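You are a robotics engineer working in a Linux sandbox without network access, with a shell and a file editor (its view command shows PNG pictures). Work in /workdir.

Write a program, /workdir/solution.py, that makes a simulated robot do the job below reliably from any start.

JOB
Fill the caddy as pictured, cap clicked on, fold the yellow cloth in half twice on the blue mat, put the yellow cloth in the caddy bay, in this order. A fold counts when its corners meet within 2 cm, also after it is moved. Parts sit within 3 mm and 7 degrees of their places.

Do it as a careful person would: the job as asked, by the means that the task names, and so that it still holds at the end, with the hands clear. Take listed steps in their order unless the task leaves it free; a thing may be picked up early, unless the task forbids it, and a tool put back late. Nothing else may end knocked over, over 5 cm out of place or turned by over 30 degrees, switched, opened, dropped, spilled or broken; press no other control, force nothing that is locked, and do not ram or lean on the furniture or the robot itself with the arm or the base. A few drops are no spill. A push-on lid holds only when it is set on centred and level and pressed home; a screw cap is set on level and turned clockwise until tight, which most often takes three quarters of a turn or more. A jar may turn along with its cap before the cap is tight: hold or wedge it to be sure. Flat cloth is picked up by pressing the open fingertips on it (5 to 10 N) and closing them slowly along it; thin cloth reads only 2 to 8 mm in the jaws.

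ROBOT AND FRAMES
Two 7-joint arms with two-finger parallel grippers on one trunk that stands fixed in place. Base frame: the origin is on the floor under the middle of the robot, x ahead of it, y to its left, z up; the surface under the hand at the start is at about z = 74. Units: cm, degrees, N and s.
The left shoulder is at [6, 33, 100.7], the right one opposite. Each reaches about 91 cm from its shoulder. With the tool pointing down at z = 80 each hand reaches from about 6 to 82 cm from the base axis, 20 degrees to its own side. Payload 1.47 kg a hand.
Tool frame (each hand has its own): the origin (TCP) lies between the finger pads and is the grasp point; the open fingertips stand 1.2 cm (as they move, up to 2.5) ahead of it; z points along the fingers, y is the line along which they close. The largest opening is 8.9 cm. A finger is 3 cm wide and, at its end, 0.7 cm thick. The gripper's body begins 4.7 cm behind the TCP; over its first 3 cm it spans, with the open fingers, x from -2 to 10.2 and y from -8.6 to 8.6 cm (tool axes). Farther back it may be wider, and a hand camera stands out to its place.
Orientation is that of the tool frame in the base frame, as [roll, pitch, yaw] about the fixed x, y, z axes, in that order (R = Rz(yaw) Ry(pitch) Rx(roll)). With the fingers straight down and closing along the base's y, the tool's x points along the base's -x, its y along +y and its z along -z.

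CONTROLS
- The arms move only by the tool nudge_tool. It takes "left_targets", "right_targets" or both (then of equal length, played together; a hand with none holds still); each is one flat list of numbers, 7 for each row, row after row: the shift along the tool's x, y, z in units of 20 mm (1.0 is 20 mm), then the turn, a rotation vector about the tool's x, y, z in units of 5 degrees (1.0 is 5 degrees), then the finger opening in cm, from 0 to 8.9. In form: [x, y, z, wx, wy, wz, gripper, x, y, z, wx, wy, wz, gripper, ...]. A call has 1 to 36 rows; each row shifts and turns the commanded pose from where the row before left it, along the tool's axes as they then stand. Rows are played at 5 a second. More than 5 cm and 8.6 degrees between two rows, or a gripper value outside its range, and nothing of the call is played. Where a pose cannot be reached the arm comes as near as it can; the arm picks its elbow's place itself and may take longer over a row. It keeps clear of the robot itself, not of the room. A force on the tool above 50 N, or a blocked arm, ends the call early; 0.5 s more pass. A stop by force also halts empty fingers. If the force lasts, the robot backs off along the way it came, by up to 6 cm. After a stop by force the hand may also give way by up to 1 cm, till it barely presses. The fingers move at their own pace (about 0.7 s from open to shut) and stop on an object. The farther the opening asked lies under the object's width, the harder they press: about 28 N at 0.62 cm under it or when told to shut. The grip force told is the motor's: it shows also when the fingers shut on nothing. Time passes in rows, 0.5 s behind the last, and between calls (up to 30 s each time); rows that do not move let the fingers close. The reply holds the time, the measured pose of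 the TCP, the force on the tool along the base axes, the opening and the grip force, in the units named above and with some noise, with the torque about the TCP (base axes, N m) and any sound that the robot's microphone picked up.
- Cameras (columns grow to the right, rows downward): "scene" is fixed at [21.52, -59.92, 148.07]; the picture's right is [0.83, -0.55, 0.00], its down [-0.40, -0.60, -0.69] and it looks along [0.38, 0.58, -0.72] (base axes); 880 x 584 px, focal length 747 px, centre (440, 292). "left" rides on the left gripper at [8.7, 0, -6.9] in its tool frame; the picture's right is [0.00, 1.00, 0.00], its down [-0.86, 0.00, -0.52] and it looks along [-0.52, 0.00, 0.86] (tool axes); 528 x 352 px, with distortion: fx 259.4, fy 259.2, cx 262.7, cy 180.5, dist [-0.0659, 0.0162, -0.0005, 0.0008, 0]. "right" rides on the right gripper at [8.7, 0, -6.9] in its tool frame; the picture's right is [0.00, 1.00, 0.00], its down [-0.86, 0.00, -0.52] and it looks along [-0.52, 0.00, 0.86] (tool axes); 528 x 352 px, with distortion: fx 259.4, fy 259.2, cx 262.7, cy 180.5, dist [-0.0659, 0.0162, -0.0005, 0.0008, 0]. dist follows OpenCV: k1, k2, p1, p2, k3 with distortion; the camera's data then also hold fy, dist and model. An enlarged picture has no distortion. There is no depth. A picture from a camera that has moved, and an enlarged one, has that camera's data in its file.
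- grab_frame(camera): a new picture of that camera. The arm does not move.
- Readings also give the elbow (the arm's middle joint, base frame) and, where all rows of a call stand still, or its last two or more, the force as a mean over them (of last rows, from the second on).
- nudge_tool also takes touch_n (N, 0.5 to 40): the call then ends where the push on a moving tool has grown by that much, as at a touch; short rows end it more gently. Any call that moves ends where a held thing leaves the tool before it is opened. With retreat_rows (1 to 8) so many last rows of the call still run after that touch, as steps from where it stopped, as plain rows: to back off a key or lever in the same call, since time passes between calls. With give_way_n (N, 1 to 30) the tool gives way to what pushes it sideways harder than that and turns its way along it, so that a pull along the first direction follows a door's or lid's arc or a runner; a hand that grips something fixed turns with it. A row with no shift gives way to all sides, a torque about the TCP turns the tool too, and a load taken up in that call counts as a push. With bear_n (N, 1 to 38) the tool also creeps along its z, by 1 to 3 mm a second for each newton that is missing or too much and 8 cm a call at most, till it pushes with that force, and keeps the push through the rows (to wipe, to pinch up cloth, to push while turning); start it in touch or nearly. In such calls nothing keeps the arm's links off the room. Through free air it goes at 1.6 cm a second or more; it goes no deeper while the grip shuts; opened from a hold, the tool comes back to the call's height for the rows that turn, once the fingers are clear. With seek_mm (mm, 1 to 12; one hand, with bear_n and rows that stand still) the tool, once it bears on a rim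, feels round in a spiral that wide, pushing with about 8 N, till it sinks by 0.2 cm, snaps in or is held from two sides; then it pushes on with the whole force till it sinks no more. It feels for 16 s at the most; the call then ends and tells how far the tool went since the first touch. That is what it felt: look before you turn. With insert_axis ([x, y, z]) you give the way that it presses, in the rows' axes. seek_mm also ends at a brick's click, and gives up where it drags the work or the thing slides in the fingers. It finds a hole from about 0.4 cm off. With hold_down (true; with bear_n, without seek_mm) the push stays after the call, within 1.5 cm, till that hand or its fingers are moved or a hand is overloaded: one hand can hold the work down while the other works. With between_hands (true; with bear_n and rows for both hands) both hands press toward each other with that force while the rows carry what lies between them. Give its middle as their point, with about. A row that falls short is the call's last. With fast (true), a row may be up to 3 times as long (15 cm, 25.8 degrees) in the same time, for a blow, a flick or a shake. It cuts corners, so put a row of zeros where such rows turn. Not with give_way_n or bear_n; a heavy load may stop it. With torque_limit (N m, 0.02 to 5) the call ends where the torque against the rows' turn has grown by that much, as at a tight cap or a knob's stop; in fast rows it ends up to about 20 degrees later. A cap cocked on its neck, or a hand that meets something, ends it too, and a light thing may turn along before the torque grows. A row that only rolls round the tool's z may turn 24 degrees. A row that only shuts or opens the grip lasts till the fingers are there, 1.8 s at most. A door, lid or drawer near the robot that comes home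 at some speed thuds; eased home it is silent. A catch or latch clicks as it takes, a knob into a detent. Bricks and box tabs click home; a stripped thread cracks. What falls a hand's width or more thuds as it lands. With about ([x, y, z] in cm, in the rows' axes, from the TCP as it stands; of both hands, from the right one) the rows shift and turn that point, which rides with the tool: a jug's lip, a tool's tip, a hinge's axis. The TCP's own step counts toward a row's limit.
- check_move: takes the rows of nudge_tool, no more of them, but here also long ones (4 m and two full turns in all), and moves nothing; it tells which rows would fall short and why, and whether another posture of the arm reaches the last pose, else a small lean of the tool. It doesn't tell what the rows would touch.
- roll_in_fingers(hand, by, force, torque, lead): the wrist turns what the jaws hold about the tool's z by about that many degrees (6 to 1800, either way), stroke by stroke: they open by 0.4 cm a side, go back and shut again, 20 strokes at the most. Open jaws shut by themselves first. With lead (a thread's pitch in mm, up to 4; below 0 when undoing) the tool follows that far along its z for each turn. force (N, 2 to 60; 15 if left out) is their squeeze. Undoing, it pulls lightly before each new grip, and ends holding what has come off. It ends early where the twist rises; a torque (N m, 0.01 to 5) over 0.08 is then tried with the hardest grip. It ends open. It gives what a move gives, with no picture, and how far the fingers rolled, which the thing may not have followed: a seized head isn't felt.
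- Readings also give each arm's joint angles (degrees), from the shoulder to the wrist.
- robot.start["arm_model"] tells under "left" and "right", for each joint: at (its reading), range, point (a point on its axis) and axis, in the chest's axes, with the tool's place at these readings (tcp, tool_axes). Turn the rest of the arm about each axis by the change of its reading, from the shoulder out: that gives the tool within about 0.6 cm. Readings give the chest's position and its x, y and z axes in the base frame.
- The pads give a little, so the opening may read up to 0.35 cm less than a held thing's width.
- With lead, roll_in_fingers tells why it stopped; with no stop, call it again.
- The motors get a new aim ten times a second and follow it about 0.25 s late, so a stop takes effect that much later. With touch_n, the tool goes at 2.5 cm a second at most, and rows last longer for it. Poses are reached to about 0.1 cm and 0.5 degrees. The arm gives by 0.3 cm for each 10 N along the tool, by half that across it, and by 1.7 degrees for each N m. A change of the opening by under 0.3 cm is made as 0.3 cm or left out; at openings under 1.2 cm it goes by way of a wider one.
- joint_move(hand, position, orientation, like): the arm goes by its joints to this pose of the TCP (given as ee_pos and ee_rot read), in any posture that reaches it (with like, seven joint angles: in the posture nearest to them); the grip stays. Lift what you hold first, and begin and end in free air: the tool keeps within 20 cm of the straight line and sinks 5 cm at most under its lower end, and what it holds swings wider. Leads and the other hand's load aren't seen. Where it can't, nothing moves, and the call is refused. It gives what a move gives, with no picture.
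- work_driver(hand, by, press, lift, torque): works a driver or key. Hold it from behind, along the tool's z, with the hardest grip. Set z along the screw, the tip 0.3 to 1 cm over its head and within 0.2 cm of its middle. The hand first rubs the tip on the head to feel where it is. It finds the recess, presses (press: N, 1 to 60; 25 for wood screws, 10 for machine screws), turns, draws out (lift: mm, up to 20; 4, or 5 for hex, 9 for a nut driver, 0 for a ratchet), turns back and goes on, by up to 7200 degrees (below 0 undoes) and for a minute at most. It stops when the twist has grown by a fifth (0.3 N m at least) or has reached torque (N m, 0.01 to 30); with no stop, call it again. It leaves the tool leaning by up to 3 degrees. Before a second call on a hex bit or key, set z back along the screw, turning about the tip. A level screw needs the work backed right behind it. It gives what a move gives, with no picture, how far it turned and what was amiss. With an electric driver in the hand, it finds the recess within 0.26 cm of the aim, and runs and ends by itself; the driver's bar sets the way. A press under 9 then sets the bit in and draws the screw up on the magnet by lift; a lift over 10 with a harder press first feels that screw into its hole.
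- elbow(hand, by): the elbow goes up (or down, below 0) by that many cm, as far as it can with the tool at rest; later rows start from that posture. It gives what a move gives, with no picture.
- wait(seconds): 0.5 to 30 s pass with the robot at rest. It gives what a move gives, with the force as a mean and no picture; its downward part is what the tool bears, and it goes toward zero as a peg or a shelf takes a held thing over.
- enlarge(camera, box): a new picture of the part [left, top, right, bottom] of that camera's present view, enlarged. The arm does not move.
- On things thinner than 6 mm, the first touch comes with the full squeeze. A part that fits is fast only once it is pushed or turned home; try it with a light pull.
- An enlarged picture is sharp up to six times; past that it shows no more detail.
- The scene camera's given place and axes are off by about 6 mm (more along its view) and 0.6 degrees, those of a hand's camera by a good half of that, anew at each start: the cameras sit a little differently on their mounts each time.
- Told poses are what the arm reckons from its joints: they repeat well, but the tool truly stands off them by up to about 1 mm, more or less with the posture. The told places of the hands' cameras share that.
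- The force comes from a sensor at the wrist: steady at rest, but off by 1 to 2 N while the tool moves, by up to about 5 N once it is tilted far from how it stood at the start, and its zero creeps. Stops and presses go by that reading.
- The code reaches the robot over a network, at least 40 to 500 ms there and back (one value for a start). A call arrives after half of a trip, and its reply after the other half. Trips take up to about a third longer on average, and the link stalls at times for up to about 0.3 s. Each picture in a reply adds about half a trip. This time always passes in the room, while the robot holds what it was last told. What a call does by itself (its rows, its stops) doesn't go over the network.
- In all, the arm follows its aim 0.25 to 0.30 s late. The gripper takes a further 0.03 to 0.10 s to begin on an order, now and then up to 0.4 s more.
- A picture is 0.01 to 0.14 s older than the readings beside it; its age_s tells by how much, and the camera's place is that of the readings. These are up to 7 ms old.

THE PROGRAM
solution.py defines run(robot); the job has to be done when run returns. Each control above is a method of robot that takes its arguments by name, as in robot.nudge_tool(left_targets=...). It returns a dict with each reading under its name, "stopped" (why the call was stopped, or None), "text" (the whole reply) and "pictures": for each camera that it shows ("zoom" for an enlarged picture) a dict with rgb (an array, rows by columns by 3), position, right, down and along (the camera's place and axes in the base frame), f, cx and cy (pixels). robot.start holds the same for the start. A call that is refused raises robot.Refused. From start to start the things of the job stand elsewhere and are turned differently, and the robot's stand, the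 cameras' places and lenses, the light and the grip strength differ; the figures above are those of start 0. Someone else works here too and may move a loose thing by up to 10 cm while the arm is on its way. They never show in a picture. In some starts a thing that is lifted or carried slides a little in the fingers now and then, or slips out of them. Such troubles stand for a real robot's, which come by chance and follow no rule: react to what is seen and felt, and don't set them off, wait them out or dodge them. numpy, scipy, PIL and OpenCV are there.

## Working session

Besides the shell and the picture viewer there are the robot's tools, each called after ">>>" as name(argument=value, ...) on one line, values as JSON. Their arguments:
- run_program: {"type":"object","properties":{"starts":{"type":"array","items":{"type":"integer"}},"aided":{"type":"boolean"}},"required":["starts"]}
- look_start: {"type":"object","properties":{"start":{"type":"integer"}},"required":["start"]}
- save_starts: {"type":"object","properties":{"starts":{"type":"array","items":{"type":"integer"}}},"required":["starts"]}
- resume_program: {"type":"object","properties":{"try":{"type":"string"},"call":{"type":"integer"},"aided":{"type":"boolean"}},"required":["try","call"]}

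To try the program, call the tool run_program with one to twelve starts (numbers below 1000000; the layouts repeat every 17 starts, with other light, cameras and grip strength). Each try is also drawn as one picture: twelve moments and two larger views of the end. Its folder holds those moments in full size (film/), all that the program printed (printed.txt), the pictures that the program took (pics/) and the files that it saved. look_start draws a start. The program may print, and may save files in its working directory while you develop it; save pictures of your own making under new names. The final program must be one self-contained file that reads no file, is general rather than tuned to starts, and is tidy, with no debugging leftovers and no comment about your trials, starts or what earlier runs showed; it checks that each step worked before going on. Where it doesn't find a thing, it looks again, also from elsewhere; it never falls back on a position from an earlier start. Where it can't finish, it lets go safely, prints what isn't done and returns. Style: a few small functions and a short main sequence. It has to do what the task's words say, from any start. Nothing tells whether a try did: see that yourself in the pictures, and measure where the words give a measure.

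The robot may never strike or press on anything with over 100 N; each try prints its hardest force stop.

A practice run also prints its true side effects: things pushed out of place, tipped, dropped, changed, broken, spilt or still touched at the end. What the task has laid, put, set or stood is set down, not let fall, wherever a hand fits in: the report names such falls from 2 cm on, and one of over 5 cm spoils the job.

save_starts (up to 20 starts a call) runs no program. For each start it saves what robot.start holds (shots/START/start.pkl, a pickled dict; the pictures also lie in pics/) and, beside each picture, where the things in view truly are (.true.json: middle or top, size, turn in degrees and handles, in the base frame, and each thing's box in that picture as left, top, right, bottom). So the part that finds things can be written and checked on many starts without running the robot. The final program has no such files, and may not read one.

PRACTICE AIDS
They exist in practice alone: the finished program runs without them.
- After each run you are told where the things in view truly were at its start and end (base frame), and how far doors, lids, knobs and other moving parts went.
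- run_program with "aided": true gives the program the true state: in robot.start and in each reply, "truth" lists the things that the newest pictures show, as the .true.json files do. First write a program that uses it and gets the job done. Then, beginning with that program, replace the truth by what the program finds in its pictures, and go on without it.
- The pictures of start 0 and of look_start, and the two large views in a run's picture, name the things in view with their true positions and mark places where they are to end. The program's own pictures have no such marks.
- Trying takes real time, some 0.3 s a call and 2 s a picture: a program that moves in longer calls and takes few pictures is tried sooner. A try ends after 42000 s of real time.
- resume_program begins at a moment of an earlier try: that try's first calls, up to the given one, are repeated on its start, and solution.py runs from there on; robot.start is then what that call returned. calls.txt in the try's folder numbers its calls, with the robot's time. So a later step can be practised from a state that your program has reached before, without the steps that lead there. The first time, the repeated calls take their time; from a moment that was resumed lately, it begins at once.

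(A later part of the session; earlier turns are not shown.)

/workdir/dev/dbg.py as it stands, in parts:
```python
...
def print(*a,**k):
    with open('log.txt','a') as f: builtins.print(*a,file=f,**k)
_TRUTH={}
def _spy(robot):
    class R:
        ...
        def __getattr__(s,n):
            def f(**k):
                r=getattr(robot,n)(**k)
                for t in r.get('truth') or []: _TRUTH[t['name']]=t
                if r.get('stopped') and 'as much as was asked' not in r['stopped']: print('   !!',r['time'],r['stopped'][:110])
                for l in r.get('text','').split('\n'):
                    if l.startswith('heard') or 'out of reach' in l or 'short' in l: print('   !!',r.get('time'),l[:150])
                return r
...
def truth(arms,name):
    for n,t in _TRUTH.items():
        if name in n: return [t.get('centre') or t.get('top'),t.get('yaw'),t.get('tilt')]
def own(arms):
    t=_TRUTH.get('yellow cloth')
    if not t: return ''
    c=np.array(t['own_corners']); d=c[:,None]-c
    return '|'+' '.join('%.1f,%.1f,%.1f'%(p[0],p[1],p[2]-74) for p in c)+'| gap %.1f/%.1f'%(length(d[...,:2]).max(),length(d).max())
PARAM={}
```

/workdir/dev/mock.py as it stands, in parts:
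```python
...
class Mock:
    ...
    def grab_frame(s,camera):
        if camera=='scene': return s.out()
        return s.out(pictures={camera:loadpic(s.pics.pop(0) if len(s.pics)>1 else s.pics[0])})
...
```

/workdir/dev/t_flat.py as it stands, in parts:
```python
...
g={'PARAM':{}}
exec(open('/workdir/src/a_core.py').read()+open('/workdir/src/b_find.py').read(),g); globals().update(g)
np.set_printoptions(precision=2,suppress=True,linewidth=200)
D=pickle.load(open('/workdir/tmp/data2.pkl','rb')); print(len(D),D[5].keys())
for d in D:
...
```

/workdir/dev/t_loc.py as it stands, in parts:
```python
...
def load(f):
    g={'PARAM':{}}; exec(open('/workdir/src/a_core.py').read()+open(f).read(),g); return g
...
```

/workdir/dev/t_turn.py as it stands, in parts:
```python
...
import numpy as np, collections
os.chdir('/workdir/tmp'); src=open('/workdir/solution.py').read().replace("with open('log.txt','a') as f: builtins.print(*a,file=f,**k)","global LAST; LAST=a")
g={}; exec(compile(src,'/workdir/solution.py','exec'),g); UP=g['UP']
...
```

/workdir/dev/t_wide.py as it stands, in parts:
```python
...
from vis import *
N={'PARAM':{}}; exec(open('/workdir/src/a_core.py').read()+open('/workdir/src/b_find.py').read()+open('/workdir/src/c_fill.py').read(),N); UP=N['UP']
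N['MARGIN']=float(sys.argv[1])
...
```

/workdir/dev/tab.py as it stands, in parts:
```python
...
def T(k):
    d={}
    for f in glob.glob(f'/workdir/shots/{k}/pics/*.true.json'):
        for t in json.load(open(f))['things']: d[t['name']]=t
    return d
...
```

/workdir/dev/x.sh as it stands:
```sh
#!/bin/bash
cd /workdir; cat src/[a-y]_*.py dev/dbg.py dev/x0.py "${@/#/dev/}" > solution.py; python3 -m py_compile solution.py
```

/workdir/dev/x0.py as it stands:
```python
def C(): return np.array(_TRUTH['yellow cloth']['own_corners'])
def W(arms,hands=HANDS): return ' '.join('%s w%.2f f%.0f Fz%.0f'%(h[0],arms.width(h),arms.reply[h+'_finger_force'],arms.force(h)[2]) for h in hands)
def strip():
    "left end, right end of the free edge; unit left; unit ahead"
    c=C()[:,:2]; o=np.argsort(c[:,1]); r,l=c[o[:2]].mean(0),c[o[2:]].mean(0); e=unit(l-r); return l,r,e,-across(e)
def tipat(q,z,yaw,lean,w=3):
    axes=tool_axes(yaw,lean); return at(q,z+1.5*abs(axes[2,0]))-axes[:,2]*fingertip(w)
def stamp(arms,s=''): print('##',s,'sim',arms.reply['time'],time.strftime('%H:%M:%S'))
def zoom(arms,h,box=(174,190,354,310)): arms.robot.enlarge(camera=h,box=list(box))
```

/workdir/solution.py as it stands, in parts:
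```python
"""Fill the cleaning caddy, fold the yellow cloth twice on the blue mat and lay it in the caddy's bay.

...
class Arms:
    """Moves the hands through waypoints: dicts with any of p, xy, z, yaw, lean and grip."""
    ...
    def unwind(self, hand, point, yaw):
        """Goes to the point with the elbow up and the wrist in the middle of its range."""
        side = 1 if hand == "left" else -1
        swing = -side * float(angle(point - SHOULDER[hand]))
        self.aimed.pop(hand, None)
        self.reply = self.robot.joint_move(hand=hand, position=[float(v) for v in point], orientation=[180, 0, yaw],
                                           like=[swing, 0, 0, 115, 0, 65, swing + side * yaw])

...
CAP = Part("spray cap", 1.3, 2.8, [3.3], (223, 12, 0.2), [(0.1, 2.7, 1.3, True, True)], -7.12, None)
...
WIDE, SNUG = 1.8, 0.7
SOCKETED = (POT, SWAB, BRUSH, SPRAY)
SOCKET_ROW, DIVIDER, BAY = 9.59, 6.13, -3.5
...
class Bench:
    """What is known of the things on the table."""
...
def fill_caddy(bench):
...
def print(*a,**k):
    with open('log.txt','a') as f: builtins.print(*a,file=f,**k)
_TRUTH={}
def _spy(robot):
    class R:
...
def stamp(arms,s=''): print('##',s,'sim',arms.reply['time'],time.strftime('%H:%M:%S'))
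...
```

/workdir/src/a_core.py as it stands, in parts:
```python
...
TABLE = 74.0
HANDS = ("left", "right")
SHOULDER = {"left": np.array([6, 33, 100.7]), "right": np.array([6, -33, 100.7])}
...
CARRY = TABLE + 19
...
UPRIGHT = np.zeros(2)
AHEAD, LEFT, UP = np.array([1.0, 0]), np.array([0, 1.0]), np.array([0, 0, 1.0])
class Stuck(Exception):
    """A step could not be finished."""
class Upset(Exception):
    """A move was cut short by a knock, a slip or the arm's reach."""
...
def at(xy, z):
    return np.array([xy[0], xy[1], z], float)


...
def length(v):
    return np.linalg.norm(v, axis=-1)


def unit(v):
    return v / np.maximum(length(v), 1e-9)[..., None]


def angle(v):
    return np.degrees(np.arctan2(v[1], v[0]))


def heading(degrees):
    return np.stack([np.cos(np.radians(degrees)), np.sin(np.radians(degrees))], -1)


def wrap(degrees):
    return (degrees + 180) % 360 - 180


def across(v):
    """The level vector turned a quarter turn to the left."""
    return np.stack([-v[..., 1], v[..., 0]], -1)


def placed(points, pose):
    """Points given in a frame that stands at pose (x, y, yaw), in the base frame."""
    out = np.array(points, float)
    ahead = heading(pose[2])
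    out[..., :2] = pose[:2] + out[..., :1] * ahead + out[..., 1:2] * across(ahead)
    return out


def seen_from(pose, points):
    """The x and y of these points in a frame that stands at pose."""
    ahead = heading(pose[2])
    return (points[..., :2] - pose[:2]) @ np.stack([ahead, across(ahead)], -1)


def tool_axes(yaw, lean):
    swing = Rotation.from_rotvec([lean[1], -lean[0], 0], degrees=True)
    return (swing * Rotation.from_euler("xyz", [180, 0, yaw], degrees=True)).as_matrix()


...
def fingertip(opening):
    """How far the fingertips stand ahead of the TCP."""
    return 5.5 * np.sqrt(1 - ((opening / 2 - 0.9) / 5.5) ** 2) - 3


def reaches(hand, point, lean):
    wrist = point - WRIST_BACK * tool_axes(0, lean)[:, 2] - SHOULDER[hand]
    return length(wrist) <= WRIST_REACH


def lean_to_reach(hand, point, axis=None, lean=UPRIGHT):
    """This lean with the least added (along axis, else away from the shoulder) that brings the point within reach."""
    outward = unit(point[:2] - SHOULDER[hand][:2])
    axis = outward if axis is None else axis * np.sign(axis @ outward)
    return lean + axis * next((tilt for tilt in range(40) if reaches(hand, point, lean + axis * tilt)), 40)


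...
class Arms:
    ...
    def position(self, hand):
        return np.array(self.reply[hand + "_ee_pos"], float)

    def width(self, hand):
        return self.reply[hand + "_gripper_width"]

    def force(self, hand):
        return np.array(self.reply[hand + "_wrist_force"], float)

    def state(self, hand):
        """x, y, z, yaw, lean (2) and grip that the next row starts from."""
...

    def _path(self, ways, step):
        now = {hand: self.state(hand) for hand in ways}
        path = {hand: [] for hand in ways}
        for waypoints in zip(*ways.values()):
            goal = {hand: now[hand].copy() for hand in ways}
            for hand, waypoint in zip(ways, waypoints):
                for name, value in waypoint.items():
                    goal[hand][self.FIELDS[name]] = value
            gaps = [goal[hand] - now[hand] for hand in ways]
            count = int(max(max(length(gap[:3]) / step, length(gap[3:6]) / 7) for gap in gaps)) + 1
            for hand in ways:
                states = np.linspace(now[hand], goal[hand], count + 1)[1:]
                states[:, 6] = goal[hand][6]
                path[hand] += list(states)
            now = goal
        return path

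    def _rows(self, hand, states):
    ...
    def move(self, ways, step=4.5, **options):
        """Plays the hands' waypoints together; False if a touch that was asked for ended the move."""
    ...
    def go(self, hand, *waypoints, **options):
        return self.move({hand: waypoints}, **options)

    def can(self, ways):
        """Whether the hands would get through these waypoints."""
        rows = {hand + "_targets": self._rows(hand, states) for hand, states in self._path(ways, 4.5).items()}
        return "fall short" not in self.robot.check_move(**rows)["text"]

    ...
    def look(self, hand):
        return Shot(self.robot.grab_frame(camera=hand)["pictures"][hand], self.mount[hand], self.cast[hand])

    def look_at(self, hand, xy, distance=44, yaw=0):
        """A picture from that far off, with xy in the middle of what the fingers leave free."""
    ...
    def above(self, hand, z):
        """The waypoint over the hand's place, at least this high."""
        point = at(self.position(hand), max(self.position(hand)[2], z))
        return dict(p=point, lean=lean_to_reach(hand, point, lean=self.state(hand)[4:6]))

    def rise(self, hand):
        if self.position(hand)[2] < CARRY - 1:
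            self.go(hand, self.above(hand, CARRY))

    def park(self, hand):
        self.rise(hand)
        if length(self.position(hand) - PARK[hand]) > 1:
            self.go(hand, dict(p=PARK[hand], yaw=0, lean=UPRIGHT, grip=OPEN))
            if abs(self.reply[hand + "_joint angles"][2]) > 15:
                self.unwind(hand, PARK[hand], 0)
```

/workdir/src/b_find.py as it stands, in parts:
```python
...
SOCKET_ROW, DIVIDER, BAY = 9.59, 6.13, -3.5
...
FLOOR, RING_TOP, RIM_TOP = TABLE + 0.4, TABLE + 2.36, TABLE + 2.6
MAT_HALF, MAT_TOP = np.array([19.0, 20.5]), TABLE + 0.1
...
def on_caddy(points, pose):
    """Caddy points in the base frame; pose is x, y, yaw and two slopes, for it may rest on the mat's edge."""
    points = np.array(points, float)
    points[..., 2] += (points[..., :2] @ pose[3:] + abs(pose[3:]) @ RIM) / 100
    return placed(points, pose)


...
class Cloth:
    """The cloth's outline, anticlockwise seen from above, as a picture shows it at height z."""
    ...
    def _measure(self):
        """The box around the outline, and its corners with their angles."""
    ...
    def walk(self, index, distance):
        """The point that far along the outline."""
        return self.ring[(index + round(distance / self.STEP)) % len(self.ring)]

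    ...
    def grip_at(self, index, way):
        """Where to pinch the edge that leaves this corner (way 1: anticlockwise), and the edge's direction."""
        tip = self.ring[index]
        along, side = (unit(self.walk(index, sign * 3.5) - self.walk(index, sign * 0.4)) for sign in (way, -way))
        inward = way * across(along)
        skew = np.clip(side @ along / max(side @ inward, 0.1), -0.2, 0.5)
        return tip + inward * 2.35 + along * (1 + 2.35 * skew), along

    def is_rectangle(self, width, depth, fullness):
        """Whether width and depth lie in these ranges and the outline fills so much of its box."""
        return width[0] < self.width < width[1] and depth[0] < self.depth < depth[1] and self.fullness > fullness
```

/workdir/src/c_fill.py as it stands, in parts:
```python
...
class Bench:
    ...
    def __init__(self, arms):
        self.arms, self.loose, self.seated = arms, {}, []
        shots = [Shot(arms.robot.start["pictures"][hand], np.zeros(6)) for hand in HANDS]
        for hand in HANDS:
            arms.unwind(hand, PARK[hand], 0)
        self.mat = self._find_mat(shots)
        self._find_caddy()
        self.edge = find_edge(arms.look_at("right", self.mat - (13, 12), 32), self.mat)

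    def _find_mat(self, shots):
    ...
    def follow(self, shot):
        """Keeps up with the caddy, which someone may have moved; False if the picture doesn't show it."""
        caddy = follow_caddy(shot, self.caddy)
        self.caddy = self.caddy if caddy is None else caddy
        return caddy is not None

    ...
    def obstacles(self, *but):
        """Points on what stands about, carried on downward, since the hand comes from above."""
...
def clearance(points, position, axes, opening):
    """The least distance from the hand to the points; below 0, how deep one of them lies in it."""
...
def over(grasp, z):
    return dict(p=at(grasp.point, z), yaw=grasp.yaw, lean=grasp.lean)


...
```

```bash
cd /workdir; cat > src/d_cloth.py <<'E'


# ---------------------------------------------------------------- handling cloth

SIDE, LAYER = 29.5, 0.13
OVERHANG, BITE = 1.9, 0.5
Pinch = namedtuple("Pinch", "spot yaw lean")


def see_cloth(bench, z=MAT_TOP + 0.1, distance=46):
    """The cloth's outline, from a picture that has all of it; looks elsewhere if it isn't where it was left."""
    arms = bench.arms
    for elsewhere in ((0, 18), (0, -8), (-5, -25), (5, 28), (8, -30), (-8, 0), (0, 18)):
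        hand = "left" if bench.cloth[1] > work_place(bench)[1] + 21 else "right"
        arms.park_all_but(hand)
        cloth = Cloth(arms.look_at(hand, bench.cloth, distance), bench.cloth, z)
        print("  SEE", cloth.middle, "area %.0f w %.2f d %.2f full %.3f turn %.1f" % (cloth.area, cloth.width, cloth.depth, cloth.fullness, cloth.turn), own(arms), arms.reply["time"], time.strftime("%H:%M"), "#%d" % NPIC[0])
        whole = length(cloth.middle - bench.cloth) < max(0.46 * distance - max(cloth.depth, cloth.width) / 2, 3)
        bench.cloth = cloth.middle if cloth.area > 20 else bench.mat + elsewhere
        if cloth.area > 80 and whole:
            return cloth
    raise Stuck("the cloth was not found")


def work_place(bench):
    """The near right corner of the square in which the cloth is spread: in reach, and clear of the caddy."""
    near = max(bench.mat[0] - 19, 32)
    x, y, z = bench.obstacles().T
    beside = (x < near + 30) & (z > TABLE + 1) & (y < bench.mat[1]) & (x < bench.mat[0] + 18)
    room = np.where(x > near + 21, 2.5, np.where(z > TABLE + 5, 6.5, 3))
    return np.array([near, np.max(y + room, where=beside, initial=max(bench.mat[1] - 17.5, -8))])


def pinch_at(hand, spot, yaw):
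    """A pinch that is in reach; it leans only along its ridge, so that both fingertips bear alike."""
    outward = angle(spot - SHOULDER[hand][:2])
    return Pinch(spot, outward + wrap(yaw - outward), lean_to_reach(hand, at(spot, MAT_TOP + 5), heading(yaw)))


def is_free(bench, hand, pinch):
    """Whether the pinch lies on the table, suits the arm and leaves the hand room."""
    axes = tool_axes(pinch.yaw, pinch.lean)
    return (pinch.spot[0] > bench.edge + 2.3 and abs(pinch.yaw - angle(pinch.spot - SHOULDER[hand][:2])) < 160
            and length(pinch.lean) < 36 and clearance(bench.obstacles(), at(pinch.spot, MAT_TOP) - 2.4 * axes[:, 2], axes, 4) > 0)


def ways_down(pinches, opening=4, height=LAYER):
    """The waypoints that set the open fingertips on the cloth; leaning ones bear with a corner."""
    ways = {}
    for hand, (spot, yaw, lean) in pinches.items():
        axes = tool_axes(yaw, lean)
        middle = spot + unit(lean) * min(length(lean) / 8, 1)
        point = at(middle, MAT_TOP + height + 0.1 + 1.5 * abs(axes[2, 0])) - axes[:, 2] * fingertip(opening - 1)
        ways[hand] = [dict(p=point + 9 * UP, yaw=yaw, lean=lean, grip=opening), dict(p=point + 0.9 * UP), dict(p=point)]
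    return ways


def press_on_cloth(arms, pinches, force=7, **fingers):
    arms.park_all_but(*pinches)
    arms.move(ways_down(pinches, **fingers))
    arms.move({hand: [{}] * 4 for hand in pinches}, bear_n=force)


def has_cloth(arms, hand):
    return arms.grip[hand] == 0 and arms.width(hand) > 1.4 * LAYER


def check_hold(arms, hands):
    if not all(has_cloth(arms, hand) for hand in hands):
        raise Upset("the cloth is not in the fingers")


def pinch_up(arms, pinches, height):
    """Pinches a ridge of cloth with each hand and lifts it."""
    press_on_cloth(arms, pinches)
    arms.move({hand: [dict(grip=0)] for hand in pinches})
    arms.move({hand: [dict(z=arms.position(hand)[2] + 1.5), {}] for hand in pinches}, step=1)
    print("  pinched", W(arms, pinches), own(arms))
    check_hold(arms, pinches)
    arms.move({hand: [arms.above(hand, arms.position(hand)[2] + height)] for hand in pinches}, step=2.5)


def release(arms, hands, shift):
    arms.move({hand: [dict(grip=2), dict(p=arms.position(hand) + at(shift, 1), grip=4), arms.above(hand, TABLE + 10)]
               for hand in hands}, step=3)


def carry_between(arms, middle, span, stops, yaws=(90, 90), **options):
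    """Takes both hands, span apart, through stops: how far ahead of the middle, how high and how turned."""
    ways = {}
    for hand, side, yaw in zip(HANDS, (0.5, -0.5), yaws):
        ways[hand] = []
        for x, z, turn in stops:
            point = placed([x, side * span, TABLE + z], np.r_[middle, turn])
            lean = lean_to_reach(hand, point, None if turn else AHEAD)
            ways[hand].append(dict(p=point - at(lean, 0) * 0.045, yaw=yaw + turn, lean=lean))
    arms.move(ways, **options)
    check_hold(arms, HANDS)


def lay_out(bench, hand):
    """Lifts the cloth that hangs from this hand clear of everything and draws it out on the mat."""
    arms, corner = bench.arms, work_place(bench)
    first, last = ((20, 28), (4, 3.5)) if hand == "left" else ((4, 16), (22, 6))
    points = at(corner + first, TABLE + 37), at(corner + last, TABLE + 4)
    arms.go(hand, arms.above(hand, TABLE + 40), *[dict(p=point, yaw=25, lean=lean_to_reach(hand, point)) for point in points], step=3.5)
    release(arms, [hand], (0, 0))
    bench.cloth = corner + (12, 14)


def let_cloth_go(bench):
    """After a mishap: opens and clears the hands; one that holds the cloth aloft lays it out first."""
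    arms = bench.arms
    keeper = next((hand for hand in HANDS if has_cloth(arms, hand) and arms.position(hand)[2] > TABLE + 8), None)
    for hand in HANDS:
        if hand != keeper:
            arms.go(hand, dict(z=arms.position(hand)[2] + 0.5), dict(grip=max(arms.grip[hand], 4)), {})
    arms.park_all_but(keeper)
    if keeper:
        lay_out(bench, keeper)


# ---------------------------------------------------------------- spreading the cloth

def drag_corner(bench, pinch):
    """Slides a corner of the heap over the mat, which draws an edge out of the heap."""
    print("DRAG", pinch, work_place(bench))
    press_on_cloth(bench.arms, {"left": pinch})
    bench.arms.go("left", dict(xy=work_place(bench) + (4, 3.5), yaw=25, lean=UPRIGHT), step=2.5, bear_n=6)
    bench.arms.rise("left")
    bench.cloth = work_place(bench) + (11, SIDE / 2)


def draw_out(bench, cloth, chance):
    """Picks the cloth up by a corner that stands well out, or else by its middle, and lays it out."""
    grips = [(length(cloth.ring[index] - cloth.middle) / 10 - abs(cloth.angles[index] - 90) / 40, *cloth.grip_at(index, way))
             for index in cloth.corners if cloth.angles[index] < 160 for way in (1, -1)]
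    grips += [(-9, cloth.middle, along) for along in (AHEAD, LEFT)]
    plans = []
    for (score, spot, along), hand, way in product(grips, HANDS, (1, -1)):
        pinch = pinch_at(hand, spot, angle(along * way))
        awkward = length(pinch.lean) / 25 + abs(pinch.yaw - 25) / 300 + max(abs(spot[1] - SHOULDER[hand][1]) - 40, 0) / 10
        plans.append((score - awkward + chance(), hand, pinch))
    for _, hand, pinch in sorted(plans, key=lambda plan: -plan[0]):
        if is_free(bench, hand, pinch):
            print("DRAW", hand, pinch)
            pinch_up(bench.arms, {hand: pinch}, 3)
            return lay_out(bench, hand)
    raise Stuck("the cloth lies out of reach")


def corner_pinch(hand, cloth, corner, way):
    """A pinch along the edge that leaves this corner or, if that is out of reach, along its other edge; and the yaw to carry it in."""
    spot, along = cloth.grip_at(corner, way)
    pinch = pinch_at(hand, spot, angle(-along if hand == "left" else along))
    spot, along = cloth.grip_at(corner, -way)
    other = pinch_at(hand, spot, pinch.yaw - 90 + (angle(along) - pinch.yaw) % 180 - 90)
    return (other, 0) if length(pinch.lean) > max(length(other.lean), 12) else (pinch, 90)


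def doubt_about_edge(cloth, first, second, facing):
    """How unlikely it is that these two corners, anticlockwise, have one whole edge of the cloth between them."""
    chord = cloth.ring[second] - cloth.ring[first]
    span, path = length(chord), (second - first) % len(cloth.ring) * cloth.STEP
    if not 16 < span < 32 or path > len(cloth.ring) * cloth.STEP / 2 + 3 or cloth.angles[[first, second]].max() > 140:
        return np.inf
    odd = np.maximum(abs(cloth.angles[[first, second]] - 95) - 10, 0).sum() / 60
    return odd + max((29 - span) / 23, 3.5 * (span - 30.3), 0) + (path - span) / 7 + 1.5 * across(unit(chord)) @ heading(facing)


def plan_spread(bench, cloth, facing, chance):
    """Pinches for both hands at the ends of an edge, best of one that faces this way, and the yaws to carry them in; or None."""
    plans = []
    for first, second in product(cloth.corners, repeat=2):
        doubt = doubt_about_edge(cloth, first, second, facing)
        if doubt < 4:
            right, left = sorted(((first, 1), (second, -1)), key=lambda end: cloth.ring[end[0]] @ (0.6, 1))
            pinches, yaws = zip(corner_pinch("left", cloth, *left), corner_pinch("right", cloth, *right))
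            plans.append((doubt + sum(length(pinch.lean) for pinch in pinches) / 25 + chance(), pinches, yaws))
    for _, pinches, yaws in sorted(plans, key=lambda plan: plan[0]):
        chord, by_hand = pinches[0].spot - pinches[1].spot, dict(zip(HANDS, pinches))
        askew = max(abs(wrap(pinch.yaw + 90 - yaw - angle(chord))) for pinch, yaw in zip(pinches, yaws))
        if length(chord) > 14.5 and askew < 75 and all(is_free(bench, *one) for one in by_hand.items()) and bench.arms.can(ways_down(by_hand)):
            print("SPREAD", facing, "doubt %.2f" % _, pinches, yaws, length(chord))
            return by_hand, yaws


def spread(bench, pinches, yaws, reach):
    """Lifts the cloth by one edge, pulls that taut and lays it out so far away from the robot."""
    arms, middle = bench.arms, work_place(bench) + (0, SIDE / 2)
    pinch_up(arms, pinches, 5)
    bench.cloth = middle + (11, 0)
    carry_between(arms, middle, min(length(pinches["left"].spot - pinches["right"].spot), 25), [(3, 31, 0)], yaws, step=3.5)
    carry_between(arms, middle, SIDE, [(3, 31, 0)], yaws, step=0.4, touch_n=1.5)
    span = arms.position("left")[1] - arms.position("right")[1] - 0.8
    print("  taut", span, own(arms))
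    carry_between(arms, middle, min(span, SIDE - 2), [(-3, 28.5, 0), (20, 13, 0), (reach, 3.8, 0)], yaws, step=2.5)
    release(arms, HANDS, AHEAD)


def is_flat(cloth):
    """Whether the cloth lies spread with its near corners out; its far edge may be turned over."""
    corners = [seen_from(np.r_[cloth.middle, cloth.turn], cloth.ring[cloth.corner(cloth.turn + way * 135)])
               - np.array([-cloth.depth, way * cloth.width]) / 2 for way in (1, -1)]
    return cloth.is_rectangle((28.6, 30.4), (24.6, 30.6), 0.955) and length(corners).max() < 1.6


def flatten(bench, dice):
    """Spreads the cloth on the mat, going by what each look shows, and tells its outline when it lies flat."""
    facing, heaped = None, 0
    for turn in range(14):
        def chance():
            return dice.normal() * (0.1 * turn + 0.05)

        cloth = see_cloth(bench)
        if is_flat(cloth):
            return cloth
        ROUNDS[0] += 1
        if ROUNDS[0] > PARAM.get("rounds", 99): raise Stuck("too many rounds")
        heaped = heaped + 1 if cloth.area < 480 else 0
        spot, along = cloth.grip_at(cloth.corner(-135), 1)
        corner = pinch_at("left", spot - 0.6 * along, angle(along))
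        try:
            if cloth.area < 240 and cloth.fullness < 0.8 and spot[1] > work_place(bench)[1] + 13 and is_free(bench, "left", corner):
                drag_corner(bench, corner)
                facing, heaped = -60, 0
                continue
            facing = facing or (90 if cloth.width < min(cloth.depth - 2, 25) else 180)
            layered = heaped > 2 or heaped and cloth.fullness > 0.9
            bench.arms.park_all_but("right")
            plan = None if layered else plan_spread(bench, cloth, facing, chance)
            if plan:
                spread(bench, *plan, 24.5 if cloth.area > 600 else 26.5)
                facing = None
            else:
                draw_out(bench, cloth, chance)
                facing, heaped = -60, 0
        except Upset as upset:
            print("UPSET", upset, W(bench.arms), own(bench.arms))
            let_cloth_go(bench)
    raise Stuck("the cloth could not be spread")


# ---------------------------------------------------------------- folding the cloth and laying it in the bay

def fold_once(bench, cloth):
    """Pinches up the middles of both side edges, so that the halves hang together, and lays them down to the left."""
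    arms, pinches = bench.arms, {}
    for hand, way in zip(HANDS, (-1, 1)):
        corner = cloth.corner(cloth.turn - way * 135)
        forward = unit(cloth.walk(corner, way * SIDE / 2) - cloth.walk(corner, way * 1))
        spot = cloth.ring[corner] + forward * (SIDE / 2 - 0.45) + way * across(forward) * 1.5
        pinches[hand] = pinch_at(hand, spot, angle(across(forward)))
    print("FOLD1", pinches)
    arms.park("right")
    pinch_up(arms, pinches, 12.5)
    span = length(arms.position("left") - arms.position("right")) + 0.6
    middle = np.array([bench.edge + 1.8 + SIDE / 2, max(work_place(bench)[1], 0) + SIDE / 2 + 1])
    bench.cloth = middle - (0, SIDE / 4)
    carry_between(arms, middle, span, [(3, 19, turn) for turn in range(0, -91, -15)], step=2.5)
    carry_between(arms, middle, span, [(17.5, 17.5, -90), (17.5, 17, -90)], step=2)
    print("  hangs", own(arms))
    carry_between(arms, middle, span, [(16.5, 16.2, -90), (13, 15, -90)], step=1.5)
    carry_between(arms, middle, span, [(9, 12.5, -90), (4, 8, -90), (0, 3.4, -90)], step=2)
    release(arms, HANDS, 0.8 * LEFT)
    strip = see_cloth(bench)
    if not strip.is_rectangle((14, 15.3), (29.2, 30.8), 0.94):
        raise Upset("the first fold is not even")
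    return strip


def slide(bench, middle, turn, goal, spin, layers):
    """Presses on the folded cloth, which lies so turned, slides its middle to the goal and spins it there."""
    arms, back = bench.arms, unit(SHOULDER["left"][:2] - middle)
    spot = next((spot for spot in middle + np.outer([0, 1, 2], back) if reaches("left", at(spot, MAT_TOP + 5), UPRIGHT)), middle + 3 * back)
    press_on_cloth(arms, {"left": pinch_at("left", spot, turn + 90)}, 4, opening=6.5, height=layers * LAYER)
    offset = arms.state("left")[:2] - middle
    print("SLIDE", middle, turn, goal, spin, arms.state("left")[:6])
    stops = [dict(xy=placed(offset, np.r_[goal, part]), yaw=90 + turn + part) for part in (0, spin / 2, spin)]
    arms.go("left", *stops, {}, step=1, bear_n=4)
    arms.rise("left")
    bench.cloth = goal


def bring_to_edge(bench, cloth, layers):
    """Slides the folded cloth till it lies square with its near end just over the table's edge; tells its pose."""
    depth, aim = cloth.depth, bench.edge - OVERHANG + SIDE / layers
    for _ in range(6):
        middle = cloth.middle + heading(cloth.turn) * (cloth.depth - depth) / 2
        if abs(middle[0] - aim) < 0.35 and abs(cloth.turn) < 3:
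            return np.r_[middle, cloth.turn]
        slide(bench, middle, cloth.turn, np.array([aim + 0.25 * np.sign(aim - middle[0]), middle[1]]), -cloth.turn, layers)
        cloth = see_cloth(bench, MAT_TOP + layers * 0.1, 28 + 28 / layers)
        if not cloth.is_rectangle((13.8, 16.4), (depth - 2.2, depth + 0.8), 0.87):
            break
    raise Upset("the cloth does not lie square at the table's edge")


def by_fingertip(point, yaw, lean, opening=0):
    """The waypoint that brings the lower fingertip to this point."""
    axes = tool_axes(yaw, lean)
    upward = axes[:, 1] * np.sign(axes[2, 1])
    return dict(p=point + upward * opening / 2 - axes[:, 2] * fingertip(opening), yaw=yaw, lean=lean, grip=opening)


def hang_at(hand, point, yaw, inward, tilt=0):
    """The waypoint for the shut fingertips at this point; they lean at least so far inward, and more to be in reach."""
    axis = inward if inward @ unit(point[:2] - SHOULDER[hand][:2]) > 0.5 else None
    return by_fingertip(point, yaw, lean_to_reach(hand, point + (0.5, 0, 2.4), axis, inward * tilt))


def under_edge(edge, y, tilt):
    """Waypoints that bring one finger down in front of the table and up under the cloth that hangs over its edge."""
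    opening, under = 3.1 / np.sin(np.radians(tilt)), min(1.2 * np.tan(np.radians(tilt)) - 1.6, -0.55)
    stops = [(-3, 7, opening), (-3, -2.1, opening), (under, -2.1, opening), (under, -0.7, opening)]
    stops += [(-0.4, 0.6, gap) for gap in np.linspace(opening, 1.8, 5)]
    return [by_fingertip(np.array([edge + x, y, TABLE + z]), 90, AHEAD * tilt, gap) for x, z, gap in stops]


def grip_at_edge(bench, hand, y, layers):
    """Grips the cloth where it hangs over the table's edge, the hand as flat as the robot's body allows; False if it is amiss."""
    arms = bench.arms
    arms.park_all_but(hand)
    arms.rise(hand)
    arms.go(hand, by_fingertip(np.array([bench.edge + 3, y, CARRY - 2]), 90, AHEAD * 10, 6))
    tilt = next((tilt for tilt in range(45, 24, -5) if arms.can({hand: under_edge(bench.edge - 1.2, y, tilt)})), 22)
    way = under_edge(bench.edge, y, tilt)
    print("EDGE", hand, y, tilt, own(arms))
    arms.go(hand, *way[:2], step=3)
    if PARAM.get("zoom"): arms.robot.grab_frame(camera=hand); NPIC[0] += 0
    arms.go(hand, *way[2:], {}, step=0.8)
    print("  under", arms.force(hand), own(arms))
    arms.go(hand, dict(grip=0))
    print("  gripped", W(arms, [hand]), own(arms))
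    if (layers - 0.6) * LAYER < arms.width(hand) < (layers + 1.8) * LAYER - 0.04 * layers * (layers > 2) * 0 or PARAM.get("lax"):
        arms.go(hand, dict(p=arms.position(hand) + (2, 0, 3)), step=1.5)
        print("  freed", W(arms, [hand]), own(arms))
        return True
    arms.go(hand, *way[::-1], step=1.5)
    return False


def take_over_edge(bench, cloth, layers, hand, aside):
    """Takes all layers of the folded cloth by its near end, so far right of its middle; tells the pose it lay in."""
    flat = cloth
    for _ in range(3):
        pose = bring_to_edge(bench, cloth, layers, flat.depth)
        if grip_at_edge(bench, hand, placed([-SIDE / layers, -aside], pose)[1], layers):
            return pose
        cloth = see_cloth(bench, MAT_TOP + layers * 0.1, 28 + 28 / layers)
    raise Upset("the cloth could not be taken at the table's edge")


def slip_out(arms, hand, outward):
    """Opens the hand and draws its outer finger out from under the cloth's edge."""
    point = arms.position(hand)
    arms.go(hand, *[dict(p=point + at(outward * PARAM.get("slip", 0.5), 0.25) * gap, grip=gap) for gap in (1.3, 1.8, 2.3)], {}, step=0.6)
    arms.go(hand, arms.above(hand, TABLE + 12), step=2.5)


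def fold_again(bench, strip, slack):
    """Takes the strip by its near end and lays that on its far end."""
    arms, hand, aside = bench.arms, "left" if bench.edge > 37 else "right", PARAM.get("off", 2)
    pose = take_over_edge(bench, strip, 2, hand, aside)
    end = pose[0] - bench.edge + BITE - PARAM.get("short", 0.9)
    stops = [(4.5 - end, 4, 20, 0), (0, 5, 0, 1), (7, 5, -5, 2), (end - 2, 3.3, -10, 2), (end, PARAM.get("zend", 1.9), -20, 2)]
    way = [hang_at(hand, placed([x, -aside, TABLE + z], pose), 90 + turns * pose[2], AHEAD, tilt) for x, z, tilt, turns in stops]
    bench.cloth = placed([SIDE / 4, 0], pose)
    arms.go(hand, *way, step=1.5)
    print("  placed", W(arms, [hand]), arms.state(hand)[:6], own(arms))
    check_hold(arms, [hand])
    slip_out(arms, hand, AHEAD)
    packet = see_cloth(bench, MAT_TOP + 0.4, 34)
    print("PACKET pose", pose, "strip", strip.depth, strip.width, "extent", seen_from(pose, packet.ring).min(0), seen_from(pose, packet.ring).max(0), own(arms))
    if PARAM.get("zoom"): arms.robot.enlarge(camera="right" if bench.cloth[1] < work_place(bench)[1] + 21 else "left", box=[174, 60, 354, 200])
    if not packet.is_rectangle((14, 15.5 + slack), (14, PARAM.get("deep", 15.6) + slack), 0.92 - slack / 20):
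        raise Upset("the second fold is not even")
    return packet


def turn_open_side(bench, packet):
    """Turns the twice folded cloth on the mat so that its open side faces the robot."""
    slide(bench, packet.middle, packet.turn, np.array([bench.edge + 11, packet.middle[1] + 1.5]), -90 - packet.turn, 4)
    return see_cloth(bench, MAT_TOP + 0.4, 34)


def way_into_bay(bench, aside):
    """Waypoints for the right hand, which holds the hanging packet: over the bay, down in it and back across; and the way inward."""
    bay, hanging = on_caddy([0, BAY, FLOOR], bench.caddy), SIDE / 2 - OVERHANG + BITE
    outward = angle(bay - SHOULDER["right"])
    facing = outward + min(wrap(bench.caddy[2] + np.array([0, 90, 180]) - outward), key=abs)
    yaw = min((facing - 90, facing + 90), key=lambda yaw: abs(yaw - outward - 20) + 60 * np.cos(np.radians(yaw - bench.caddy[2] - 90)))
    inward, end = heading(facing), SIDE / 4 - hanging + PARAM.get("bayend", 1.9)
    stops = [(6.5, hanging + 14, 0), (6.5, hanging + 3, 0), (7.5, hanging + 0.5, 0), (end + 2.5, 0.6 * hanging, 12), (end, 1.6, 24)]
    return [hang_at("right", bay + at(inward * x - heading(yaw) * aside, z), yaw, inward, tilt) for x, z, tilt in stops], inward


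def lay_in_bay(bench, packet, slack):
    """Takes the twice folded cloth by its open near side, close to its corners, and draws it down into the bay."""
    arms, aside = bench.arms, PARAM.get("setback", 3)
    bench.follow(arms.look_at("right", bench.caddy[:2], 38))
    y = take_over_edge(bench, packet, 4, "right", aside)[1] - aside
    arms.go("right", *[hang_at("right", np.array([bench.edge + x, y, TABLE + z]), 90, AHEAD, tilt)
                       for x, z, tilt in ((4, 7, 25), (6, 12, 10), (7, 28, 0))], step=2)
    arms.go("right", way_into_bay(bench, aside)[0][0], step=3)
    bench.cloth = on_caddy([0, BAY, FLOOR], bench.caddy)[:2]
    print("  over", W(arms, ["right"]), arms.state("right")[:6], own(arms), bench.caddy)
    check_hold(arms, ["right"])
    seen = bench.follow(arms.look("right"))
    print("  caddy", seen, bench.caddy, truth(arms, "white caddy"))
    way, inward = way_into_bay(bench, aside)
    arms.go("right", *way[:2], {}, {}, step=3)
    arms.go("right", *way[2:], step=1.5)
    print("  laid", W(arms, ["right"]), arms.state("right")[:6], own(arms))
    slip_out(arms, "right", -inward)
    packet = see_cloth(bench, FLOOR + 0.4, 34)
    bench.follow(arms.look("right"))
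    off = seen_from(bench.caddy, packet.middle) - (0, BAY)
    print("BAY off", off, "inward", (packet.middle - on_caddy([0, BAY, FLOOR], bench.caddy)[:2]) @ np.array([inward, across(inward)]).T, own(arms))
    if not PARAM.get("keep") and (abs(off).max() > 3 + slack or not packet.is_rectangle(*[(13.5 - slack, 16.2 + slack)] * 2, 0.88 - slack / 20)):
        raise Upset("the cloth does not lie folded in the bay")


def fold_and_stow(bench):
    """Folds the cloth twice and lays it in the bay; where a step turns out amiss, spreads it and begins again."""
    dice = np.random.default_rng(0)
    for attempt in range(PARAM.get("attempts", 6)):
        try:
            strip = fold_once(bench, flatten(bench, dice))
            packet = fold_again(bench, strip, 0.15 * attempt)
            return lay_in_bay(bench, turn_open_side(bench, packet), 0.15 * attempt)
        except Upset as upset:
            print("UPSET", upset, W(bench.arms), own(bench.arms))
            let_cloth_go(bench)
    raise Stuck("the cloth does not lie folded in the bay")
E
python3 - <<'E'
s=open('/workdir/src/d_cloth.py').read()
s=s.replace('''def bring_to_edge(bench, cloth, layers):''','''def bring_to_edge(bench, cloth, layers, depth):''').replace('''    depth, aim = cloth.depth, bench.edge - OVERHANG + SIDE / layers
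''','''    aim = bench.edge - OVERHANG + SIDE / layers
''').replace('''    flat = cloth
''','''    depth = cloth.depth
''').replace("layers, flat.depth)","layers, depth)").replace("; NPIC[0] += 0","").replace('''(layers - 0.6) * LAYER < arms.width(hand) < (layers + 1.8) * LAYER - 0.04 * layers * (layers > 2) * 0 or PARAM.get("lax")''','''1.4 * LAYER < arms.width(hand) < (layers + 1.8) * LAYER''')
open('/workdir/src/d_cloth.py','w').write(s)
s=open('/workdir/src/a_core.py').read()
s=s.replace('''        rows = {hand + "_targets": self._rows(hand, states) for hand, states in self._path(ways, 4.5).items()}
''','''        rows = {hand + "_targets": self._rows(hand, states) for hand, states in self._path(ways, 9, 14).items()}
''').replace("def _path(self, ways, step):","def _path(self, ways, step, turn=7):").replace("length(gap[3:6]) / 7)","length(gap[3:6]) / turn)")
s+='''
    def park_all_but(self, *busy):
        for hand in HANDS:
            if hand not in busy:
                self.park(hand)
'''
open('/workdir/src/a_core.py','w').write(s)
s=open('/workdir/src/c_fill.py').read()
s=s.replace('''        self.mat = self._find_mat(shots)
''','''        self.mat = self._find_mat(shots)
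        self.cloth = self.mat + (0, 25)
''')
open('/workdir/src/c_fill.py','w').write(s)
s=open('/workdir/dev/dbg.py').read()
s=s.replace("_TRUTH={}","_TRUTH={}; NPIC=[-1]; ROUNDS=[0]").replace("                r=getattr(robot,n)(**k)\n","                r=getattr(robot,n)(**k)\n                if n=='grab_frame' and k['camera']!='scene': NPIC[0]+=1\n")
open('/workdir/dev/dbg.py','w').write(s)
E
grep -n "fall short" runs/041_start3/log.txt | cut -c1-250 | head -3; ls runs/041_start0/pics | head -20; grep -c . runs/041_start0/calls.txt
```

```text
39:   !! None right hand would fall short: row 8 (row 8: the arm would meet the robot's body; short by 1.8 cm and 0.0 degrees; another posture of the arm reaches th
40:   !! None right hand would fall short: row 7 (row 7: the arm would meet the robot's body; short by 1.3 cm and 0.0 degrees; another posture of the arm reaches th
41:   !! None right hand would fall short: row 7 (row 7: the arm would meet the robot's body; short by 0.6 cm and 0.0 degrees; another posture of the arm reaches th
000_left.json
000_left.png
000_right.json
000_right.png
000_scene.json
000_scene.png
005_right.json
005_right.png
007_right.json
007_right.png
010_right.json
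010_right.png
012_right.json
012_right.png
015_right.json
015_right.png
017_right.json
017_right.png
020_right.json
020_right.png
148
```

```bash
cd /workdir; cat > dev/m3.py <<'E'
MATS={(55,13,56,-10):0,(50,8,52,-12):1,(60,8,72,-27):2,(45,13,48,-19):3,(60,8,64,-29):4,(60,18,65,-13):5,(60,8,67,-20):6,(55,13,58,-24):7,(70,3,74,-17):8,(50,13,54,-9):9,(55,18,60,-13):10,(70,3,75,-28):11,(60,8,63,-15):12,(60,8,66,-17):13,(70,13,75,-18):14,(60,13,66,-15):15,(60,18,67,-6):16}
def layout(bench): return MATS[min(MATS,key=lambda k:length(np.array(k)-np.r_[bench.mat,bench.caddy[:2]]))]
def run(robot):
    arms=Arms(_spy(robot)); stamp(arms); bench=Bench(arms); k=layout(bench); PARAM.update(VAR.get(k,{})); print('LAYOUT',k,PARAM,'edge',bench.edge)
    try:
        if PARAM.get('fill'): fill_caddy(bench); print('FILLED')
        else: bench.loose={}; bench.seated=[*SOCKETED,CAP]
        fold_and_stow(bench); print('DONE')
    except (Upset,Stuck,robot.Refused) as e: print('END',repr(e))
    stamp(arms)
E
cat > dev/v.py <<'E'
VAR={k:dict(zoom=1,rounds=8,attempts=2,deep=16.5,keep=1) for k in range(17)}
for k,short,zend,off in ((0,0.9,1.9,2),(1,0.9,2.6,2),(2,0.9,1.9,1),(3,0.9,1.9,2),(4,0.9,2.6,1),(5,0.9,1.9,3),(7,0.9,2.6,3),(8,0.9,1.9,2),(9,0.9,1.9,1),(11,0.9,2.6,2),(14,0.9,1.9,3),(16,0.9,1.9,2)): VAR[k].update(short=short,zend=zend,off=off)
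E
dev/x.sh v.py m3.py; cat > dev/dry.py <<'E'
import sys,os; sys.path.insert(0,'/workdir/dev'); from mock import *
os.chdir('/workdir/tmp'); src=open('/workdir/solution.py').read().replace("with open('log.txt','a') as f: builtins.print(*a,file=f,**k)","pass")
g={}; exec(compile(src,'/workdir/solution.py','exec'),g)
import json
def T(k):
    o={}
    for f in glob.glob(f'/workdir/shots/{k}/pics/*.true.json'):
        for t in json.load(open(f))['things']: o[t['name']]=t
    return o
def rect(c,d,w):
    o=g['Cloth'].__new__(g['Cloth']); P=np.array([(-d,-w),(d,-w),(d,w),(-d,w),(-d,-w)])/2+c
    o.ring=np.concatenate([np.linspace(a,b,int(np.linalg.norm(b-a)*10),endpoint=False) for a,b in zip(P,P[1:])]); o.area=d*w; o._measure(); return o
class M(Mock):
    low=(9,None)
    def nudge_tool(s,**k):
        rows={h:np.reshape(k[h+'_targets'],(-1,7)) for h in g['HANDS'] if k.get(h+'_targets')}
        for i in range(len(next(iter(rows.values())))):
            r=Mock.nudge_tool(s,**{h+'_targets':list(v[i]) for h,v in rows.items()}); s.t-=0.9
            for h in rows:
                c=g['clearance'](s.obs,np.array(s.r[h+'_ee_pos']),R.from_euler('xyz',s.r[h+'_ee_rot'],degrees=True).as_matrix(),rows[h][i,6])
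                if c<s.low[0]: s.low=(round(c,1),h,np.round(s.r[h+'_ee_pos']))
        s.t+=0.9; return r
for k in range(17):
    t=T(k); m=M('034',0,0.3); arms=g['Arms'](m); b=g['Bench'].__new__(g['Bench']); b.arms=arms
    b.mat=np.array(t['blue mat']['top'][:2]); c=t['white caddy']; b.caddy=np.r_[c['centre'][:2],c['yaw'],0,0]; b.seated=[*g['SOCKETED'],g['CAP']]; b.loose={}; b.edge=b.mat[0]-20.5; b.follow=lambda s:True
    m.obs=b.obstacles()
    for h in g['HANDS']: arms.unwind(h,g['PARK'][h],0)
    w=g['work_place'](b); print('layout',k,w.round(1),'caddy yaw',c['yaw']); size=[29.8,14.7]; last=[None]
    def see(bench,z=0,distance=46):
        hand="left" if bench.cloth[1] > w[1] + 21 else "right"; arms.park_all_but(hand); arms.look_at(hand,bench.cloth,distance)
        c=bench.cloth.copy()
        if last[0] is not None and abs(c[0]-b.edge-size[0]/2+1.9)<1: c[0]=b.edge+size[0]/2-1.9
        last[0]=c; return rect(c,*size)
    g['see_cloth']=see
    def step(n):
        if m.low[0]<1.5: print('   ',n,'clearance',m.low)
        m.low=(9,None)
    flat=rect(w+(15,14.75),26.4,29.6); assert g['is_flat'](flat)
    for facing,cl in ((180,flat),(90,rect(w+(14,14.75),28,22))):
        p=g['plan_spread'](b,cl,facing,lambda:0)
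        if p: g['spread'](b,*p,26.5)
        else: print('   no plan',facing)
        step('spread')
    s=g['fold_once'](b,flat); step('fold1')
    fa=g['slip_out']
    def so(*a): size[0]=14.8; fa(*a)
    g['slip_out']=so
    p=g['fold_again'](b,s,0); g['slip_out']=fa; step('fold2'); p=g['turn_open_side'](b,p); step('turn'); g['lay_in_bay'](b,p,0); step('bay')
    print('   t',round(m.t))
    g['draw_out'](b,rect(b.cloth,14.8,14.8),lambda:0); step('fetch')
    for h in g['HANDS']: arms.park(h)
    g['draw_out'](b,s,lambda:0); step('draw'); g['let_cloth_go'](b)
E
python3 dev/dry.py
```

```text
layout 0 [36.2  7.6] caddy yaw 7.0
    spread clearance (1.3, 'right', array([40.,  9., 77.]))
    spread clearance (1.3, 'right', array([62.,  9., 78.]))
    bay clearance (1.3, 'right', array([ 50., -11.,  78.]))
   t 205
    fetch clearance (0.8, 'right', array([63., -8., 77.]))
layout 1 [32.   4.3] caddy yaw 175.0
    bay clearance (1.3, 'right', array([ 46., -12.,  78.]))
   t 200
    fetch clearance (1.0, 'right', array([46., -4., 77.]))
layout 2 [41.2 -8. ] caddy yaw 90.0
    bay clearance (0.1, 'right', array([ 72., -32.,  78.]))
   t 205
    fetch clearance (1.1, 'right', array([ 69., -22.,  78.]))
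layout 3 [32. -4.] caddy yaw -88.0
    bay clearance (1.3, 'right', array([ 39., -23.,  78.]))
   t 198
    fetch clearance (1.3, 'right', array([ 38., -25.,  77.]))
layout 4 [41.2 -8. ] caddy yaw 97.0
    bay clearance (1.3, 'right', array([ 64., -23.,  78.]))
   t 205
    fetch clearance (0.2, 'right', array([ 74., -33.,  77.]))
layout 5 [41.2  1. ] caddy yaw -93.0
    bay clearance (1.3, 'right', array([ 56., -16.,  78.]))
   t 205
    fetch clearance (0.7, 'right', array([ 55., -18.,  78.]))
layout 6 [41.2 -2.8] caddy yaw -169.0
    bay clearance (1.3, 'right', array([ 61., -20.,  78.]))
   t 206
    fetch clearance (0.2, 'right', array([ 60., -21.,  78.]))
layout 7 [36.2 -4. ] caddy yaw 90.0
    bay clearance (0.1, 'right', array([ 58., -29.,  78.]))
   t 198
    fetch clearance (1.1, 'right', array([ 67., -19.,  77.]))
layout 8 [51.2 -0.7] caddy yaw -172.0
    bay clearance (1.3, 'right', array([ 69., -18.,  78.]))
   t 208
    fetch clearance (0.1, 'right', array([68., -9., 77.]))
layout 9 [32.   7.3] caddy yaw 176.0
    bay clearance (1.3, 'right', array([48., -9., 78.]))
   t 200
    fetch clearance (1.2, 'left', array([48., -1., 77.]))
layout 10 [36.2  1. ] caddy yaw -90.0
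    spread clearance (1.3, 'right', array([63.,  2., 78.]))
    spread clearance (1.3, 'right', array([63.,  2., 78.]))
    bay clearance (1.3, 'right', array([ 51., -16.,  78.]))
   t 199
    fetch clearance (1.1, 'right', array([50., -8., 78.]))
layout 11 [51.2 -8. ] caddy yaw -90.0
    bay clearance (1.3, 'right', array([ 66., -31.,  78.]))
   t 210
    fetch clearance (1.1, 'right', array([ 65., -33.,  78.]))
layout 12 [41.2  4. ] caddy yaw -14.0
    spread clearance (0.5, 'right', array([67.,  5., 78.]))
    spread clearance (0.5, 'right', array([67.,  5., 78.]))
    fold1 clearance (1.2, 'right', array([57.,  5., 77.]))
    bay clearance (1.3, 'right', array([ 58., -14.,  78.]))
   t 210
    fetch clearance (0.0, 'right', array([ 69., -24.,  77.]))
layout 13 [41.2 -0.6] caddy yaw -175.0
    bay clearance (1.3, 'right', array([ 60., -17.,  78.]))
   t 206
    fetch clearance (0.2, 'right', array([ 59., -18.,  78.]))
layout 14 [51.2 -4. ] caddy yaw -90.0
    bay clearance (1.3, 'right', array([ 66., -21.,  78.]))
   t 209
    fetch clearance (1.1, 'right', array([ 65., -23.,  78.]))
layout 15 [41.2  2.5] caddy yaw 13.0
    bay clearance (1.3, 'right', array([ 61., -16.,  78.]))
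   t 208
    fetch clearance (0.0, 'right', array([ 60., -23.,  77.]))
layout 16 [41.2 11.8] caddy yaw -1.0
    spread clearance (0.5, 'right', array([66., 13., 78.]))
    spread clearance (0.5, 'right', array([66., 13., 78.]))
    fold1 clearance (0.9, 'right', array([57., 14., 77.]))
   REACH left [66.9 18.2 78.7] 69.5
   REACH left [67.2 18.2 78.8] 69.8
   REACH left [67.2 18.2 78.8] 69.8
    bay clearance (1.3, 'right', array([62., -7., 78.]))
   t 214
    fetch clearance (1.0, 'right', array([ 61., -15.,  77.]))
```

```bash
cd /workdir; python3 - <<'E'
s=open('/workdir/src/d_cloth.py').read()
s=s.replace('''    return by_fingertip(point, yaw, lean_to_reach(hand, point + (0.5, 0, 2.4), axis, inward * tilt))
''','''    rough = by_fingertip(point, yaw, lean_to_reach(hand, point + 2.4 * UP, axis, inward * tilt))
    return by_fingertip(point, yaw, lean_to_reach(hand, rough["p"] + (1, 0, 0), axis, inward * tilt))
''').replace("heading(yaw) * aside, z)","heading(yaw) * (aside - 0.7), z)")
open('/workdir/src/d_cloth.py','w').write(s)
E
dev/x.sh v.py m3.py; python3 dev/dry.py | grep -E "REACH|WRIST|bay|no plan|Error" | sort | uniq -c | sort -k5 | head -30
```

```text
      1     bay clearance (1.3, 'right', array([ 39., -22.,  78.]))
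      1     bay clearance (1.3, 'right', array([ 46., -11.,  78.]))
      1     bay clearance (1.3, 'right', array([ 50., -12.,  78.]))
      1     bay clearance (1.3, 'right', array([ 51., -16.,  78.]))
      1     bay clearance (1.3, 'right', array([ 56., -15.,  78.]))
      1     bay clearance (1.3, 'right', array([ 58., -15.,  78.]))
      1     bay clearance (0.1, 'right', array([ 59., -29.,  78.]))
      1     bay clearance (1.3, 'right', array([ 60., -16.,  78.]))
      1     bay clearance (1.3, 'right', array([ 61., -17.,  78.]))
      1     bay clearance (1.3, 'right', array([ 61., -19.,  78.]))
      1     bay clearance (1.3, 'right', array([ 65., -23.,  78.]))
      1     bay clearance (1.3, 'right', array([ 66., -21.,  78.]))
      1     bay clearance (1.3, 'right', array([ 66., -31.,  78.]))
      1     bay clearance (1.3, 'right', array([ 69., -17.,  78.]))
      1     bay clearance (0.1, 'right', array([ 73., -32.,  78.]))
      1     bay clearance (1.3, 'right', array([48., -8., 78.]))
      1     bay clearance (1.3, 'right', array([62., -7., 78.]))
```

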